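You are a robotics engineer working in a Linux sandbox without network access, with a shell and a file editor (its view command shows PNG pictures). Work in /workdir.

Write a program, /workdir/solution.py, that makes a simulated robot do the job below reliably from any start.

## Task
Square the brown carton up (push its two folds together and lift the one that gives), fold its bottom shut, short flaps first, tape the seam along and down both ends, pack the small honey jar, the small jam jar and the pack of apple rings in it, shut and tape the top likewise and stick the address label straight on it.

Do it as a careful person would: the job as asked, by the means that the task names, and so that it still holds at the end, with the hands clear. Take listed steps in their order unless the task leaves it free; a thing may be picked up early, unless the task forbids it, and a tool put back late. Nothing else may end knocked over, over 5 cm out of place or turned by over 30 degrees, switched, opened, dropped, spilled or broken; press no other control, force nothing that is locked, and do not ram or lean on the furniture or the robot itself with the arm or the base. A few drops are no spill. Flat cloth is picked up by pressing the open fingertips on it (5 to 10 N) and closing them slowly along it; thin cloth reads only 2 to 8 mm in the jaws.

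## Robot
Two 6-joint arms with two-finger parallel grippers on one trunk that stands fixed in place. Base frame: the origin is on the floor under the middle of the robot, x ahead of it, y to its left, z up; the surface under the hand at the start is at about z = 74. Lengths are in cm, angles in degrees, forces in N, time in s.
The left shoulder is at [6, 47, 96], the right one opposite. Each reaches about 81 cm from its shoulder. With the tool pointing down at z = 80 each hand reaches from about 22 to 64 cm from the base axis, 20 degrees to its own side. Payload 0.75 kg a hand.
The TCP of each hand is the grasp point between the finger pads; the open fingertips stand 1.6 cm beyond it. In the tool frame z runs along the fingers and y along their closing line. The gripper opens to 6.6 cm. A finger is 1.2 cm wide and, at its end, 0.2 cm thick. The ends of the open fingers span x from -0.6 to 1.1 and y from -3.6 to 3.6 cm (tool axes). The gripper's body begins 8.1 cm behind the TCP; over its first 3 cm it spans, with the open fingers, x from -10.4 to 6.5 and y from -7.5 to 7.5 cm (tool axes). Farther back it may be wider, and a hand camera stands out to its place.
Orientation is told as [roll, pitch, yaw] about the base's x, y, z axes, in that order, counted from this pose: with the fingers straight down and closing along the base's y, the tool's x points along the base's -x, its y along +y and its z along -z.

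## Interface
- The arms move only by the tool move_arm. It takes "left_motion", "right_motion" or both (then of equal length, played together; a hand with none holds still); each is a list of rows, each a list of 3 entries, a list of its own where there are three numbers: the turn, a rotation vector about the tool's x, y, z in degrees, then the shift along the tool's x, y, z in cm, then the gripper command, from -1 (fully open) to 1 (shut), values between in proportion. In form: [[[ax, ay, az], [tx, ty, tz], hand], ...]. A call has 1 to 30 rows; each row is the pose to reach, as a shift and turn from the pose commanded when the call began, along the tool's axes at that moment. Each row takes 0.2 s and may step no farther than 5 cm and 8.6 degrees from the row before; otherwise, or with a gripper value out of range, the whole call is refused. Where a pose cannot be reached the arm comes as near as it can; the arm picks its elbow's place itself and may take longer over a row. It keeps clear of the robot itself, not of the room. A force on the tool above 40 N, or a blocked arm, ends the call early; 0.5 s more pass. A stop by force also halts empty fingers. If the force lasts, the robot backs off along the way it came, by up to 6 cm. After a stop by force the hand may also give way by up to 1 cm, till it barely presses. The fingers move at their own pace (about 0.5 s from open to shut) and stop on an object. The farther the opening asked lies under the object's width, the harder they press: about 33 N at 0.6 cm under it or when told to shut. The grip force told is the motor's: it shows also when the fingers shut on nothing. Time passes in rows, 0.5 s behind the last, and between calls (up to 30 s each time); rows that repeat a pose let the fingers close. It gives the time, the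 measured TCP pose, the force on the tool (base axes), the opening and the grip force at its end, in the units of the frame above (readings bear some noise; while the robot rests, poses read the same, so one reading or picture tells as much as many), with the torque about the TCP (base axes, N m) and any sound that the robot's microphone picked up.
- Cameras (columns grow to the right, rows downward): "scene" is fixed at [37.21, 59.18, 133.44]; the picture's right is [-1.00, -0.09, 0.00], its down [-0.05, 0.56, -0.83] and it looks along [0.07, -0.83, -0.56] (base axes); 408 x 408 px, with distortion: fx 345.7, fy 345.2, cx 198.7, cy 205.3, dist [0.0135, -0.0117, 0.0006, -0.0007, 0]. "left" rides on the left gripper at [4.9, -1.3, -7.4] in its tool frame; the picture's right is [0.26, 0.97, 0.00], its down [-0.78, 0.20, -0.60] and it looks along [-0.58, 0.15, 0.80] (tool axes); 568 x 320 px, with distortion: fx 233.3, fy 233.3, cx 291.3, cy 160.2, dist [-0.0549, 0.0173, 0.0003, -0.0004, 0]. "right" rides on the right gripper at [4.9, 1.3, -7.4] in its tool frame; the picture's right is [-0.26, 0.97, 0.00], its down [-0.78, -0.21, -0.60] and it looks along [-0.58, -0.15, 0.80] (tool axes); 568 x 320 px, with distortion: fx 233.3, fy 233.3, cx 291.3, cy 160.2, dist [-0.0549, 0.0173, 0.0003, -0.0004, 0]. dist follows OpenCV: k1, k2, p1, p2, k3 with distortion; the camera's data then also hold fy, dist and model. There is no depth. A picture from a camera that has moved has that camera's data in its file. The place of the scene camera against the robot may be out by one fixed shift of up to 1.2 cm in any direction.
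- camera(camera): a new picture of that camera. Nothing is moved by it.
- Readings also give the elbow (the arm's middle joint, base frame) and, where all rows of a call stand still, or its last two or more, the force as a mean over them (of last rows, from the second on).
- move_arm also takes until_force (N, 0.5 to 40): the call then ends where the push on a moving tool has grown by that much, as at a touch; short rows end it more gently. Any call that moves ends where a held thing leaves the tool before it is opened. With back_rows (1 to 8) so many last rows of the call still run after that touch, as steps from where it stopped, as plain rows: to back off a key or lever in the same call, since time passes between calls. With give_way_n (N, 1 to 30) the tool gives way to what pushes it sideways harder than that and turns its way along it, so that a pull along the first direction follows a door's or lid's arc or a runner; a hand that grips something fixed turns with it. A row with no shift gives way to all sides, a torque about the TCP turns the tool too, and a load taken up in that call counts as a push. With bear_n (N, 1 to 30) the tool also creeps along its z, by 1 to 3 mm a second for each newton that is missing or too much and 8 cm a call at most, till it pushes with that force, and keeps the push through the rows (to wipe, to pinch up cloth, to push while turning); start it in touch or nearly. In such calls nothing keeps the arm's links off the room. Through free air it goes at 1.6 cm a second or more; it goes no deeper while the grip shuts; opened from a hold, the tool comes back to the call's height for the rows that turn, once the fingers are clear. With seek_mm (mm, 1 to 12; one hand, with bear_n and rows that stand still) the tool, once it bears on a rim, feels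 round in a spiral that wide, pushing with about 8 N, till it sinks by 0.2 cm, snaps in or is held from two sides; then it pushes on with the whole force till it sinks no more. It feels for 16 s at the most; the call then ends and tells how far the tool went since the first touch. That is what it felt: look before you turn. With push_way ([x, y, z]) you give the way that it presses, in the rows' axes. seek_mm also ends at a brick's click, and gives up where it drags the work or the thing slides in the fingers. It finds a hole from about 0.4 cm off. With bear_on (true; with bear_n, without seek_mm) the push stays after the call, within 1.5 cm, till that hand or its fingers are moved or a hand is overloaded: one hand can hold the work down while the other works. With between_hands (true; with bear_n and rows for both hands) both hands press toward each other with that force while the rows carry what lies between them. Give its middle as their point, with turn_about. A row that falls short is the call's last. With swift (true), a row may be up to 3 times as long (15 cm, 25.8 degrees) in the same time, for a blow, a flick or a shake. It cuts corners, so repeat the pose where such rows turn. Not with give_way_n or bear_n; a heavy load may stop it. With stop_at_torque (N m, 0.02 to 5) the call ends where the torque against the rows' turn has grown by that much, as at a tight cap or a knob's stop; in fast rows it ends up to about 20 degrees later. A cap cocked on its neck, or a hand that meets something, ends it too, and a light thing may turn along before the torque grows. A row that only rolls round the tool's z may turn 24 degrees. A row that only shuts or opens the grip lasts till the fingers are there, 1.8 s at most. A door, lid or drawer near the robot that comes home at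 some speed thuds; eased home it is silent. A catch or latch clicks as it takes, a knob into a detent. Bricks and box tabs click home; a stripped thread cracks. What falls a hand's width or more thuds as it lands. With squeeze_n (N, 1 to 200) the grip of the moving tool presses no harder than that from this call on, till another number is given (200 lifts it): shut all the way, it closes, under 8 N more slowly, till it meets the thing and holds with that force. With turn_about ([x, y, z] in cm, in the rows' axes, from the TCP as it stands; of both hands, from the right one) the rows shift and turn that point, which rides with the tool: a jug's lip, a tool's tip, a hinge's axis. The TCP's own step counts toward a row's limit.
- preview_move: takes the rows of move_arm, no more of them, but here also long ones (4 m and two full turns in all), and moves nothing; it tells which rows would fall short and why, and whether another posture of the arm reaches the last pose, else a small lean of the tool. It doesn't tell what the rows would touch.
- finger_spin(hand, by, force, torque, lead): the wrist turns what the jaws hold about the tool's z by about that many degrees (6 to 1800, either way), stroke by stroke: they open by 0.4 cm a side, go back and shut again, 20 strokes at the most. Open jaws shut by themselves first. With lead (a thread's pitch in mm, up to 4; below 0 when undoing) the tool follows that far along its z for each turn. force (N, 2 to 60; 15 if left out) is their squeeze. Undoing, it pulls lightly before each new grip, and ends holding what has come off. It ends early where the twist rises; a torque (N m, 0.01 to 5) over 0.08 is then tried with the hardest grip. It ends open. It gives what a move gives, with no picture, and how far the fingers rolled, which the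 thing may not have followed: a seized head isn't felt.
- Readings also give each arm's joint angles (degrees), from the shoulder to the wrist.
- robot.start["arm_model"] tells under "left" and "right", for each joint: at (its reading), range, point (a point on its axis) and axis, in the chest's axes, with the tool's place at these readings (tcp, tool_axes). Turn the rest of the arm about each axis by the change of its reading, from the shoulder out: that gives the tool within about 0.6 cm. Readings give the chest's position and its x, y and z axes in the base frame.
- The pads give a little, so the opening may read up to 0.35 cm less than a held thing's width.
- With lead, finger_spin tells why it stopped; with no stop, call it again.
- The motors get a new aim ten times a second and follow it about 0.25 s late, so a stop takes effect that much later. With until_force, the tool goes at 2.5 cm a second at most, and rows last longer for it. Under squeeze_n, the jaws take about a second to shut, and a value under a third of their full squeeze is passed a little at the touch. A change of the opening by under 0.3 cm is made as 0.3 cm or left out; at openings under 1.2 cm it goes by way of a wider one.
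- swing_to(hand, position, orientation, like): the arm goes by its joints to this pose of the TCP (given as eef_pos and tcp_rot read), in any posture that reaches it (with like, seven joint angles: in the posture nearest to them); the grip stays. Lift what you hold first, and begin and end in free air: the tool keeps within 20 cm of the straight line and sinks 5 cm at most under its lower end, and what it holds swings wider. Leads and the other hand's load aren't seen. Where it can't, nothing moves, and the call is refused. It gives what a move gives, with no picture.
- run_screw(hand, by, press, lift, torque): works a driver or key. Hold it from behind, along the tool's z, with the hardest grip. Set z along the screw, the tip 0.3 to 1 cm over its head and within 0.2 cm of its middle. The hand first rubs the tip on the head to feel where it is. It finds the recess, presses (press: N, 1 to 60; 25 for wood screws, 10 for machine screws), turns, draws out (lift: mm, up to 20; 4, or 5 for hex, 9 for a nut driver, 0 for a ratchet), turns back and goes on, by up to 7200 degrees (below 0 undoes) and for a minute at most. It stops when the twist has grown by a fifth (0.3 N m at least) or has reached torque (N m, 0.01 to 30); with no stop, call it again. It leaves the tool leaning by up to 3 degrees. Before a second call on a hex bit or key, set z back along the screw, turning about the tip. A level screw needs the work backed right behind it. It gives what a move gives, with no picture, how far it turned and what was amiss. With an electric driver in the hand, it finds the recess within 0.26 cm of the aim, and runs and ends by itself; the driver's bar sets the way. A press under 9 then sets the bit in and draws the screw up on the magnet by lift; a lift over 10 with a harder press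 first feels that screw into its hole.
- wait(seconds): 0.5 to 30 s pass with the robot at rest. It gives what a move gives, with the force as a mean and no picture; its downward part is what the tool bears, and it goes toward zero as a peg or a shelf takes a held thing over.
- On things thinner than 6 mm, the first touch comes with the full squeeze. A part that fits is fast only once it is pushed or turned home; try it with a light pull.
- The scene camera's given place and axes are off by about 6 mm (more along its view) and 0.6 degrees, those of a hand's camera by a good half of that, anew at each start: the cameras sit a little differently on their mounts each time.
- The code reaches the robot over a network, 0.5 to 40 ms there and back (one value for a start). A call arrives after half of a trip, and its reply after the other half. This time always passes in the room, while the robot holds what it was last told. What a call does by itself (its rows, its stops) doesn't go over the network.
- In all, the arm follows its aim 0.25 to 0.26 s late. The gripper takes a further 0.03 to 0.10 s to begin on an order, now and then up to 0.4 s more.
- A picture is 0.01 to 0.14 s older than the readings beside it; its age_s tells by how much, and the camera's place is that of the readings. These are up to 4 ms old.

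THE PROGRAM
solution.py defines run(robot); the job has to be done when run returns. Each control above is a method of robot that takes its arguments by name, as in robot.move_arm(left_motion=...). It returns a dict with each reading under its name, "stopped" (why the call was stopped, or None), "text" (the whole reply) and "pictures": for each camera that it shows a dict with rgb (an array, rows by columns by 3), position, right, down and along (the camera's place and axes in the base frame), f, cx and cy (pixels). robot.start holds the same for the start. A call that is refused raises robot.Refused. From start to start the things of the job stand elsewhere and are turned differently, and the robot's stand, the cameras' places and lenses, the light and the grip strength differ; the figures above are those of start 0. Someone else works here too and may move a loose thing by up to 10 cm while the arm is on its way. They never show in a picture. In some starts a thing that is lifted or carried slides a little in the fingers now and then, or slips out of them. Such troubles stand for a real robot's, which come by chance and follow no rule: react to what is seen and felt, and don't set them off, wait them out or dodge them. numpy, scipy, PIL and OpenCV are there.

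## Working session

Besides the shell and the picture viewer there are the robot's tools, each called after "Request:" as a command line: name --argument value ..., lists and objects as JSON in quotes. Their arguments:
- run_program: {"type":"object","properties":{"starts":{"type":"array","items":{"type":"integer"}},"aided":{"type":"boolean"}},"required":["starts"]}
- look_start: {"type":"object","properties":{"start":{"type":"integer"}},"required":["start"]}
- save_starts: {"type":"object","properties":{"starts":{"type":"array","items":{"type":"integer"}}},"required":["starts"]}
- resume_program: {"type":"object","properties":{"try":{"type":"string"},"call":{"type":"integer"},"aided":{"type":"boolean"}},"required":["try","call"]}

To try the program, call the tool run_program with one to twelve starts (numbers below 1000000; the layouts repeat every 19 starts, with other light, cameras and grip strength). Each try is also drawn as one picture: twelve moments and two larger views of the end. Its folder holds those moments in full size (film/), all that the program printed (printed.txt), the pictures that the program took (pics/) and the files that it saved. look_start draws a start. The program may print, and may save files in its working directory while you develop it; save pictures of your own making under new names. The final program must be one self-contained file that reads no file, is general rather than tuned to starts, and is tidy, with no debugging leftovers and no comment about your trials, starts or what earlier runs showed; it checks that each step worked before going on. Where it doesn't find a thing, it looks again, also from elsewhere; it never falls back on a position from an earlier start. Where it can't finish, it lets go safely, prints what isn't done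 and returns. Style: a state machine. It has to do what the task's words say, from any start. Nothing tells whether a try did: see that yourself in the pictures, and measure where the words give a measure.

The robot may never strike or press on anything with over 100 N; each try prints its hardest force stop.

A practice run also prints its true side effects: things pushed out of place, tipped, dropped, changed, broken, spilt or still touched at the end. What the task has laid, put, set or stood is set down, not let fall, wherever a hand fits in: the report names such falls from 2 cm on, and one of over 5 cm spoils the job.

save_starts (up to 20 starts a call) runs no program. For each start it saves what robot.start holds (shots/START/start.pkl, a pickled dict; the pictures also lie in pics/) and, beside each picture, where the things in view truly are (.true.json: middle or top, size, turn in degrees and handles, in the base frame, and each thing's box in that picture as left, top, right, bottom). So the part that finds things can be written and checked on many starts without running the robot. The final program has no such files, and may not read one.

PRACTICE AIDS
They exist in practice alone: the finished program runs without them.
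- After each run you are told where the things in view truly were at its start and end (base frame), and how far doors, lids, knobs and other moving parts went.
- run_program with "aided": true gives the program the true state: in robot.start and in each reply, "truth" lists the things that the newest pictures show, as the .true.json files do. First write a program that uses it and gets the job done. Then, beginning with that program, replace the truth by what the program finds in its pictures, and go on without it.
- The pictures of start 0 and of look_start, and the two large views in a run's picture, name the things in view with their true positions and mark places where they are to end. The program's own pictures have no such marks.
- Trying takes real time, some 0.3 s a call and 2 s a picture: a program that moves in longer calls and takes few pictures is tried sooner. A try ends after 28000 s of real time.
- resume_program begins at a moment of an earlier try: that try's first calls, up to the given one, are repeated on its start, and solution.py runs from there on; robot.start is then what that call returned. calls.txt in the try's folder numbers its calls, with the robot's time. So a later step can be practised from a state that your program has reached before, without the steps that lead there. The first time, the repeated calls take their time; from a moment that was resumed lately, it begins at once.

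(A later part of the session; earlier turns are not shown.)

```bash
cd /workdir; ls; ls dev dev/src; wc -l dev/src/* dev/*.py
```

```text
dev
pics
runs
shots
solution.py
start0
view
dev:
__pycache__
build.py
cal053.pkl
crop.py
dry.py
exp_close.py
exp_flap.py
exp_flip.py
exp_fold.py
exp_gun.py
exp_long.py
exp_pack.py
exp_square.py
exp_stand.py
exp_tape.py
exp_top.py
exp_vflip.py
gunlib.py
harness.py
layouts.pkl
layouts.py
lib.py
montage.py
report.py
show.py
src
sysid.py
sysid2.py
sysid3.py
vlib.py

dev/src:
a_geometry.py
b_robot.py
c_vision.py
d_things.py
e_poses.py
f_job.py
   128 dev/src/a_geometry.py
   294 dev/src/b_robot.py
   314 dev/src/c_vision.py
    94 dev/src/d_things.py
    90 dev/src/e_poses.py
   132 dev/src/f_job.py
    10 dev/build.py
    15 dev/crop.py
    43 dev/dry.py
    35 dev/exp_close.py
    28 dev/exp_flap.py
    49 dev/exp_flip.py
    49 dev/exp_fold.py
    27 dev/exp_gun.py
    34 dev/exp_long.py
    58 dev/exp_pack.py
    40 dev/exp_square.py
    22 dev/exp_stand.py
    30 dev/exp_tape.py
    80 dev/exp_top.py
    31 dev/exp_vflip.py
    19 dev/gunlib.py
    50 dev/harness.py
    28 dev/layouts.py
   274 dev/lib.py
    18 dev/montage.py
     9 dev/report.py
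    11 dev/show.py
    31 dev/sysid.py
    28 dev/sysid2.py
    29 dev/sysid3.py
    67 dev/vlib.py
  2167 total
```

```bash
cd /workdir; cat dev/src/a_geometry.py dev/src/b_robot.py
```

```text
"""Square up a carton, tape its bottom, pack it, tape its top and label it.

Lengths are in cm, angles in degrees and forces in N; poses are 4x4 matrices in the base frame.
The carton's frame has u along the seam, w across it and z up.
"""
import functools
import itertools
import re

import cv2
import numpy as np
from scipy.spatial.transform import Rotation

X, Y, Z = np.eye(3)
TABLE = 74.0
HANDS = ("left", "right")


# ---------------------------------------------------------------- geometry

def vec(*values):
    return np.array(values, float)


def unit(v):
    return np.asarray(v, float) / np.linalg.norm(v)


def sin(a):
    return np.sin(np.radians(a))


def cos(a):
    return np.cos(np.radians(a))


def wrap(a, period=360):
    return (a + period / 2) % period - period / 2


def heading(v):
    return np.degrees(np.arctan2(v[1], v[0]))


def rx(a):
    c, s = cos(a), sin(a)
    return np.array([[1, 0, 0], [0, c, -s], [0, s, c]])


def ry(a):
    c, s = cos(a), sin(a)
    return np.array([[c, 0, s], [0, 1, 0], [-s, 0, c]])


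def rz(a):
    c, s = cos(a), sin(a)
    return np.array([[c, -s, 0], [s, c, 0], [0, 0, 1]])


def from_rotvec(v):
    return cv2.Rodrigues(np.radians(np.asarray(v, float)))[0]


def to_rotvec(R):
    return Rotation.from_matrix(R).as_rotvec(degrees=True)


def pose(p=(0, 0, 0), R=None):
    M = np.eye(4)
    M[:3, 3] = p
    if R is not None:
        M[:3, :3] = R
    return M


def planar(x, y, yaw, z=TABLE):
    return pose((x, y, z), rz(yaw))


def twist(v):
    """The pose for three shifts and a rotation vector."""
    return pose(v[:3], from_rotvec(v[3:]))


def inverse(M):
    return pose(-M[:3, :3].T @ M[:3, 3], M[:3, :3].T)


def apply(M, points):
    return np.asarray(points, float) @ M[:3, :3].T + M[:3, 3]


def shifted(M, d):
    return pose(M[:3, 3] + d, M[:3, :3])


def backed(M, d):
    """The tool pose M drawn back along its fingers."""
    return shifted(M, -d * M[:3, 2])


def about(point, axis, angle):
    R = from_rotvec(unit(axis) * angle)
    return pose(point - R @ point, R)


def blend(A, B, s):
    turn = to_rotvec(A[:3, :3].T @ B[:3, :3])
    return pose(A[:3, 3] + (B[:3, 3] - A[:3, 3]) * s, A[:3, :3] @ from_rotvec(turn * s))


def distance(A, B):
    """Length and angle between two poses."""
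    trace = np.trace(A[:3, :3].T @ B[:3, :3])
    return np.linalg.norm(A[:3, 3] - B[:3, 3]), np.degrees(np.arccos(np.clip((trace - 1) / 2, -1, 1)))


def aim(z, x):
    """The orientation whose z lies along z and whose x lies nearest to x."""
    z = unit(z)
    x = unit(x - z * np.dot(x, z))
    return np.column_stack([x, np.cross(z, x), z])


def grid(xs, ys, zs):
    return np.array(np.meshgrid(xs, ys, zs), float).reshape(3, -1).T


# ---------------------------------------------------------------- the robot

OPEN = 6.6
TIP = 1.6  # the fingertips' place beyond the TCP
DOWN = np.diag([-1.0, 1, -1])


class Trouble(Exception):
    """A step did not turn out as it should."""


class Stopped(Trouble):
    """A move was cut short."""


def tip(point, R):
    """The tool pose that puts the middle between the fingertips at a point."""
    return pose(point - R[:, 2] * TIP, R)


@functools.lru_cache(None)
def hand_points(gap=OPEN):
    """Points on the outside of the fingers, their rail, the camera, the housing and the wrist."""
    points = [grid([-2.3, 2.3], np.linspace(-7.5, 7.5, 9), [-8.1, -11]), grid([4.3, 6.6], [-2.6, 0, 2.6], [-7.7, -10.2]),
              grid([-3.5, 3.5], [-3, 3], [-13, -16, -20])]
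    points += [grid([x], [-3, 0, 3], [z]) for x, z in ((-7, -12.5), (-8.7, -11.5), (-10.4, -10.5), (-13, -13), (-12, -15.5))]
    for back in (0, 1, 2, 3, 4.5, 6, 7.4):
        points.append(grid(vec(-1, 0, 1) * (0.6 + 0.324 * back), vec(-1, 1) * (gap / 2 + 0.2 + 0.306 * back), [TIP - back]))
    return np.vstack(points)


def clearance(points, solids):
    """The least distance from the points to the solids, each a pose, half sizes and a radius around them."""
    least = 99.0
    for M, half, radius in solids:
        beyond = abs((points - M[:3, 3]) @ M[:3, :3]) - half
        least = min(least, (np.linalg.norm(np.maximum(beyond, 0), axis=1) + np.minimum(beyond.max(1), 0)).min() - radius)
    return least


class Arm:
    """One arm: its kinematics, what its readings are off by and what it was last told."""

    UPPER, FORE, HAND, BEND = 30.585, 30.0, 19.972, 11.225
    FLANGE = ry(-90) @ DOWN
    LOW, HIGH = vec(-175, -104, 2, -175, -105, -175), vec(175, 70, 178, 175, 126, 175)
    SAG = vec(0, -1.03, -0.33, 0, 0, 0)  # by how much a command has to lead a joint: against weight,
    PLAY = vec(0.17, 1.0, 0.45, 0.28, 0.3, 0.22)  # against friction,
    STIFFNESS = vec(2.9, 4.3, 3.6, 1.15, 1.8, 0.38)  # and against a load (N m per degree)

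    def __init__(self, hand, reply):
        self.hand = hand
        self.shoulder = vec(6, 47 if hand == "left" else -47, 96)
        self.base = pose(self.shoulder)
        self.signs = vec(-1, 1, 1, -1, 1, -1) if hand == "left" else np.ones(6)
        self.offset = np.zeros(6)
        self.trend = np.zeros(6)
        self.jaws = OPEN
        self.read(reply)
        self.rest()

    def read(self, reply):
        turn = Rotation.from_euler("xyz", reply[f"{self.hand}_tcp_rot"], degrees=True).as_matrix()
        self.told = pose(reply[f"{self.hand}_eef_pos"], turn @ DOWN)
        self.reading = self.refined(self.told, np.delete(reply[f"{self.hand}_joint angles"], 2) * self.signs)
        self.gap = reply[f"{self.hand}_finger_gap"]

    def refined(self, told, reading):
        q = self.solve(self.base @ shifted(told, -self.shoulder), reading)
        return reading if q is None or abs(q - reading).max() > 3 else q

    def as_told(self, reading):
        """The tool pose that the robot itself reckons from these joint readings."""
        return self.chain(reading, pose(self.shoulder))[0]

    def rest(self):
        """Note that the arm is commanded to where it is."""
        self.command, self.goal, self.load = self.told, self.tool, np.zeros(6)

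    @property
    def q(self):
        return self.reading + self.offset

    @property
    def tool(self):
        return self.forward(self.q)

    def chain(self, q, base=None):
        """The tool's pose, a point on each joint's axis, and these axes."""
        base = self.base if base is None else base
        waist = base[:3, :3] @ rz(q[0])
        elbow = base[:3, 3] + waist @ ry(q[1] + self.BEND) @ Z * self.UPPER
        fore = waist @ ry(q[1] + q[2] - 90)
        wrist = elbow + fore[:, 0] * self.FORE
        rolled = fore @ rx(q[3])
        bent = rolled @ ry(q[4])
        R = bent @ rx(q[5]) @ self.FLANGE
        return (pose(wrist + R[:, 2] * self.HAND, R), np.array([base[:3, 3]] * 2 + [elbow] + [wrist] * 3),
                np.array([waist[:, 2], waist[:, 1], waist[:, 1], fore[:, 0], rolled[:, 1], bent[:, 0]]))

    def forward(self, q):
        return self.chain(q)[0]

    def solve(self, M, near=None):
        """Joint angles for a tool pose, or None; with near, those of the nearer wrist posture."""
        M = inverse(self.base) @ M
        d = M[:3, 3] - M[:3, 2] * self.HAND
        span = np.linalg.norm(d)
        if not 10 < span < self.UPPER + self.FORE - 0.02:
            return None
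        dip = np.degrees(np.arccos(d[2] / span))
        a, b = np.degrees(np.arccos([(m * m + span * span - n * n) / (2 * m * span)
                                     for m, n in ((self.UPPER, self.FORE), (self.FORE, self.UPPER))]))
        W = (rz(heading(d)) @ ry(dip + b - 90)).T @ M[:3, :3] @ self.FLANGE.T
        wrist = np.degrees([np.arctan2(W[1, 0], -W[2, 0]), np.arccos(min(max(W[0, 0], -1), 1)), np.arctan2(W[0, 1], W[0, 2])])
        q = vec(heading(d), dip - a - self.BEND, a + b + self.BEND, *wrist)
        if near is None:
            return q
        return min((near + wrap(option - near) for option in (q, self.flipped(q))), key=lambda o: abs(o - near).sum())

    @staticmethod
    def flipped(q):
        return wrap(q * vec(1, 1, 1, 1, -1, 1) + vec(0, 0, 0, 180, 0, 180))

    def margin(self, q):
        """Degrees left to the nearest joint limit or to the stretched elbow."""
        if q is None:
            return -99.0
        return min((q - self.offset - self.LOW).min(), (self.HIGH - q + self.offset).min(), q[2] - 22)

    def posture(self, way):
        """The joint angles at the start of a way from which all of it is best followed, and their least margin."""
        first = self.solve(way[0])
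        if first is None:
            return None, -99.0
        poses = [blend(A, B, s) for A, B in zip(way, way[1:]) for s in np.linspace(0, 1, int(distance(A, B)[1] / 25) + 3)[1:]]
        options = []
        for start in (first, self.flipped(first)):
            q, least = start, self.margin(start)
            for M in poses:
                q = self.solve(M, q)
                least = min(least, self.margin(q))
                if q is None:
                    break
            options.append((100 * min(least, 5) + 10 * min(least, 30) - abs(start - self.q).sum(), start, least))
        return max(options, key=lambda option: option[0])[1:]

    def body(self, q, gap=OPEN):
        """Points on the hand and along the forearm."""
        M, joints, _ = self.chain(q)
        fore = np.linspace(joints[3], joints[2], 6)
        return np.vstack([apply(M, hand_points(gap)), fore - 3.5 * Z, fore + 3 * Y, fore - 3 * Y])

    def commands(self, targets):
        """The poses to command so that the tool gets to each target's pose and exerts its load there."""
        q, trend, out = self.q, self.trend, []
        for M, load, _ in targets:
            new = self.solve(M, q)
            if self.margin(new) < -12 or ((new - self.offset < self.LOW - 2) | (new - self.offset > self.HIGH + 2)).any():
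                raise Trouble(f"the {self.hand} hand does not reach {M[:3, 3].round()}")
            moving = abs(new - q) > 0.06
            trend, q = np.where(moving, np.sign(new - q), trend), np.where(moving, new, q)
            _, joints, axes = self.chain(new)
            torque = np.cross(axes, M[:3, 3] - joints) @ load[:3] / 100 + axes @ load[3:]
            lead = new - self.offset + self.SAG + self.PLAY * trend + torque / self.STIFFNESS
            out.append((self.as_told(np.clip(lead, self.LOW + 0.1, self.HIGH - 0.1)), trend))
        return out

    def stations(self, poses, loads, jaws):
        """A way as a list of (pose, load, opening) that begins with the present one; None keeps a value."""
        poses = np.reshape(self.goal if poses is None else poses, (-1, 4, 4))
        loads = np.atleast_2d(self.load if loads is None else np.asarray(loads, float))
        loads = np.pad(loads, ((0, 0), (0, 6 - loads.shape[1])))
        openings = np.atleast_1d(self.jaws if jaws is None else jaws)
        first = (self.goal, self.load, self.jaws if len(openings) > 1 else openings[0])
        return [first] + [tuple(v[min(i, len(v) - 1)] for v in (poses, loads, openings)) for i in range(len(poses))]


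class Rig:
    """Moves both arms by true tool poses and by the forces that the tools are to exert."""

    def __init__(self, robot):
        self.robot = robot
        self.arms = {hand: Arm(hand, robot.start) for hand in HANDS}
        self.heard = []

    def call(self, control, **arguments):
        try:
            reply = getattr(self.robot, control)(**arguments)
        except self.robot.Refused as refusal:
            raise Trouble(f"{control} was refused: {refusal}") from refusal
        for arm in self.arms.values():
            arm.read(reply)
        for line in reply["text"].splitlines():
            if line.startswith("heard:"):
                self.heard += [sound.strip() for sound in line[6:].split(",")]
        return reply

    def wait(self, seconds):
        self.call("wait", seconds=seconds)

    def swing(self, hand, q):
        arm = self.arms[hand]
        M = arm.as_told(q - arm.offset)
        turn = Rotation.from_matrix(M[:3, :3] @ DOWN).as_euler("xyz", degrees=True)
        reply = self.call("swing_to", hand=hand, position=M[:3, 3].tolist(), orientation=turn.tolist(),
                          like=np.insert((q - arm.offset) * arm.signs, 2, 0).tolist())
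        arm.command, arm.goal, arm.load = M, arm.forward(q), np.zeros(6)
        if reply["stopped"]:
            arm.rest()
            raise Stopped(reply["stopped"])

    def go(self, hand, poses=None, force=None, jaws=None, **options):
        self.move({hand: (poses, force, jaws)}, **options)

    def move(self, ways, step=2.5, turn=6.0, hold=0, **options):
        """Play a way (poses, loads, openings) for one hand or for each, in rows of at most step and turn."""
        stations = {hand: self.arms[hand].stations(*way) for hand, way in ways.items()}
        count = max(map(len, stations.values()))
        stations = {hand: way + way[-1:] * (count - len(way)) for hand, way in stations.items()}
        targets = {hand: [] for hand in ways}
        for i in range(1, count):
            pairs = {hand: way[i - 1:i + 1] for hand, way in stations.items()}
            rows = max(np.max(vec(*distance(a[0], b[0]), np.linalg.norm(b[1] - a[1]), 1) / (step, turn, 2, 1)) for a, b in pairs.values())
            for hand, (a, b) in pairs.items():
                targets[hand] += [(blend(a[0], b[0], s), a[1] + (b[1] - a[1]) * s, a[2] + (b[2] - a[2]) * s)
                                  for s in np.linspace(0, 1, int(rows + 0.999) + 1)[1:]]
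        targets = {hand: way + way[-1:] * hold for hand, way in targets.items()}
        for _ in range(4):
            done = self.play(targets, options)
            if done is None:
                return
            targets = {hand: way[done:] for hand, way in targets.items()}
        raise Stopped("the move is cut short again and again")

    def play(self, targets, options):
        """Send the targets as rows. Returns None, or the target to go on from after a harmless stop."""
        commands = {hand: self.arms[hand].commands(way) for hand, way in targets.items()}
        last, rows = {hand: self.arms[hand].command for hand in targets}, []
        for i in range(len(next(iter(targets.values())))):
            parts = max(np.max(vec(*distance(last[hand], commands[hand][i][0])) / (4.9, 8.4)) for hand in targets)
            for s in np.linspace(0, 1, int(parts) + 2)[1:]:
                rows.append((i, {hand: blend(last[hand], commands[hand][i][0], s) for hand in targets}))
            last = rows[-1][1]
        for first in range(0, len(rows), 30):
            batch, motions = rows[first:first + 30], {}
            for hand in targets:
                steps = [(inverse(self.arms[hand].command) @ poses[hand], targets[hand][i][2]) for i, poses in batch]
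                motions[f"{hand}_motion"] = [[to_rotvec(D[:3, :3]).tolist(), D[:3, 3].tolist(), float(1 - 2 * np.clip(jaws / OPEN, 0, 1))]
                                             for D, jaws in steps]
            reply = self.call("move_arm", **motions, **options)
            cut = reply["stopped"] or next((line for line in reply["text"].splitlines() if "hand out of reach" in line), None)
            row = re.search(r"stopped in row (\d+)", cut or "")
            i, poses = batch[min(int(row[1]), len(batch)) - 1 if row else -1]
            for hand in targets:
                arm = self.arms[hand]
                (arm.goal, arm.load, arm.jaws), arm.command, arm.trend = targets[hand][i], poses[hand], commands[hand][i][1]
                if cut:
                    arm.rest()
            if cut and "left the tool" in cut and all(targets[hand][i][2] > 0.5 for hand in targets if f"({hand} hand)" in cut):
                return i
            if cut:
                raise Stopped(cut)
        return None

    def free(self, hand, joints, solids, gap=OPEN):
        """The least clearance from the solids while the joints go straight from each posture to the next."""
        arm = self.arms[hand]
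        between = [q for a, b in zip(joints, joints[1:]) for q in np.linspace(a, b, int(abs((b - a) * (3, 3, 2, 1, 1, 0.7)).max() / 9) + 2)]
        return min(clearance(arm.body(q, gap), solids) for q in between)

    def travel(self, hand, way, solids):
        """Swing through free air to the first pose of a way, in the posture that suits all of it."""
        arm = self.arms[hand]
        goal, margin = arm.posture(way)
        if margin < -10:
            raise Trouble(f"the {hand} hand does not reach {way[0][:3, 3].round()}")
        inward = [vec(0, 0, 0), vec(0, 0, 8), vec(-3, 0, 16), vec(-6, arm.shoulder[1] / 5, 22), vec(-10, arm.shoulder[1] / 2.5, 25)]
        ends = [[q for q in (arm.solve(shifted(arm.forward(end), d), end) for d in inward) if arm.margin(q) > -10] or [end] for end in (arm.q, goal)]
        needed = min(3.0, *(clearance(arm.body(q), solids) - 0.3 for q in (arm.q, goal)))
        best = None
        for i, j in sorted(itertools.product(*(range(len(e)) for e in ends)), key=lambda pair: (max(pair), sum(pair))):
            joints = [arm.q, ends[0][i], ends[1][j], goal]
            room = self.free(hand, joints, solids)
            if best is None or room > best[0]:
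                best = room, joints
            if room >= needed:
                break
        for a, b in zip(best[1], best[1][1:]):
            if abs(b - a).max() > 0.01:
                for q in np.linspace(a, b, int(abs((b - a) * (1.5, 1.5, 1.5, 1, 1, 0.4)).max() / 75) + 2)[1:]:
                    self.swing(hand, q)
```

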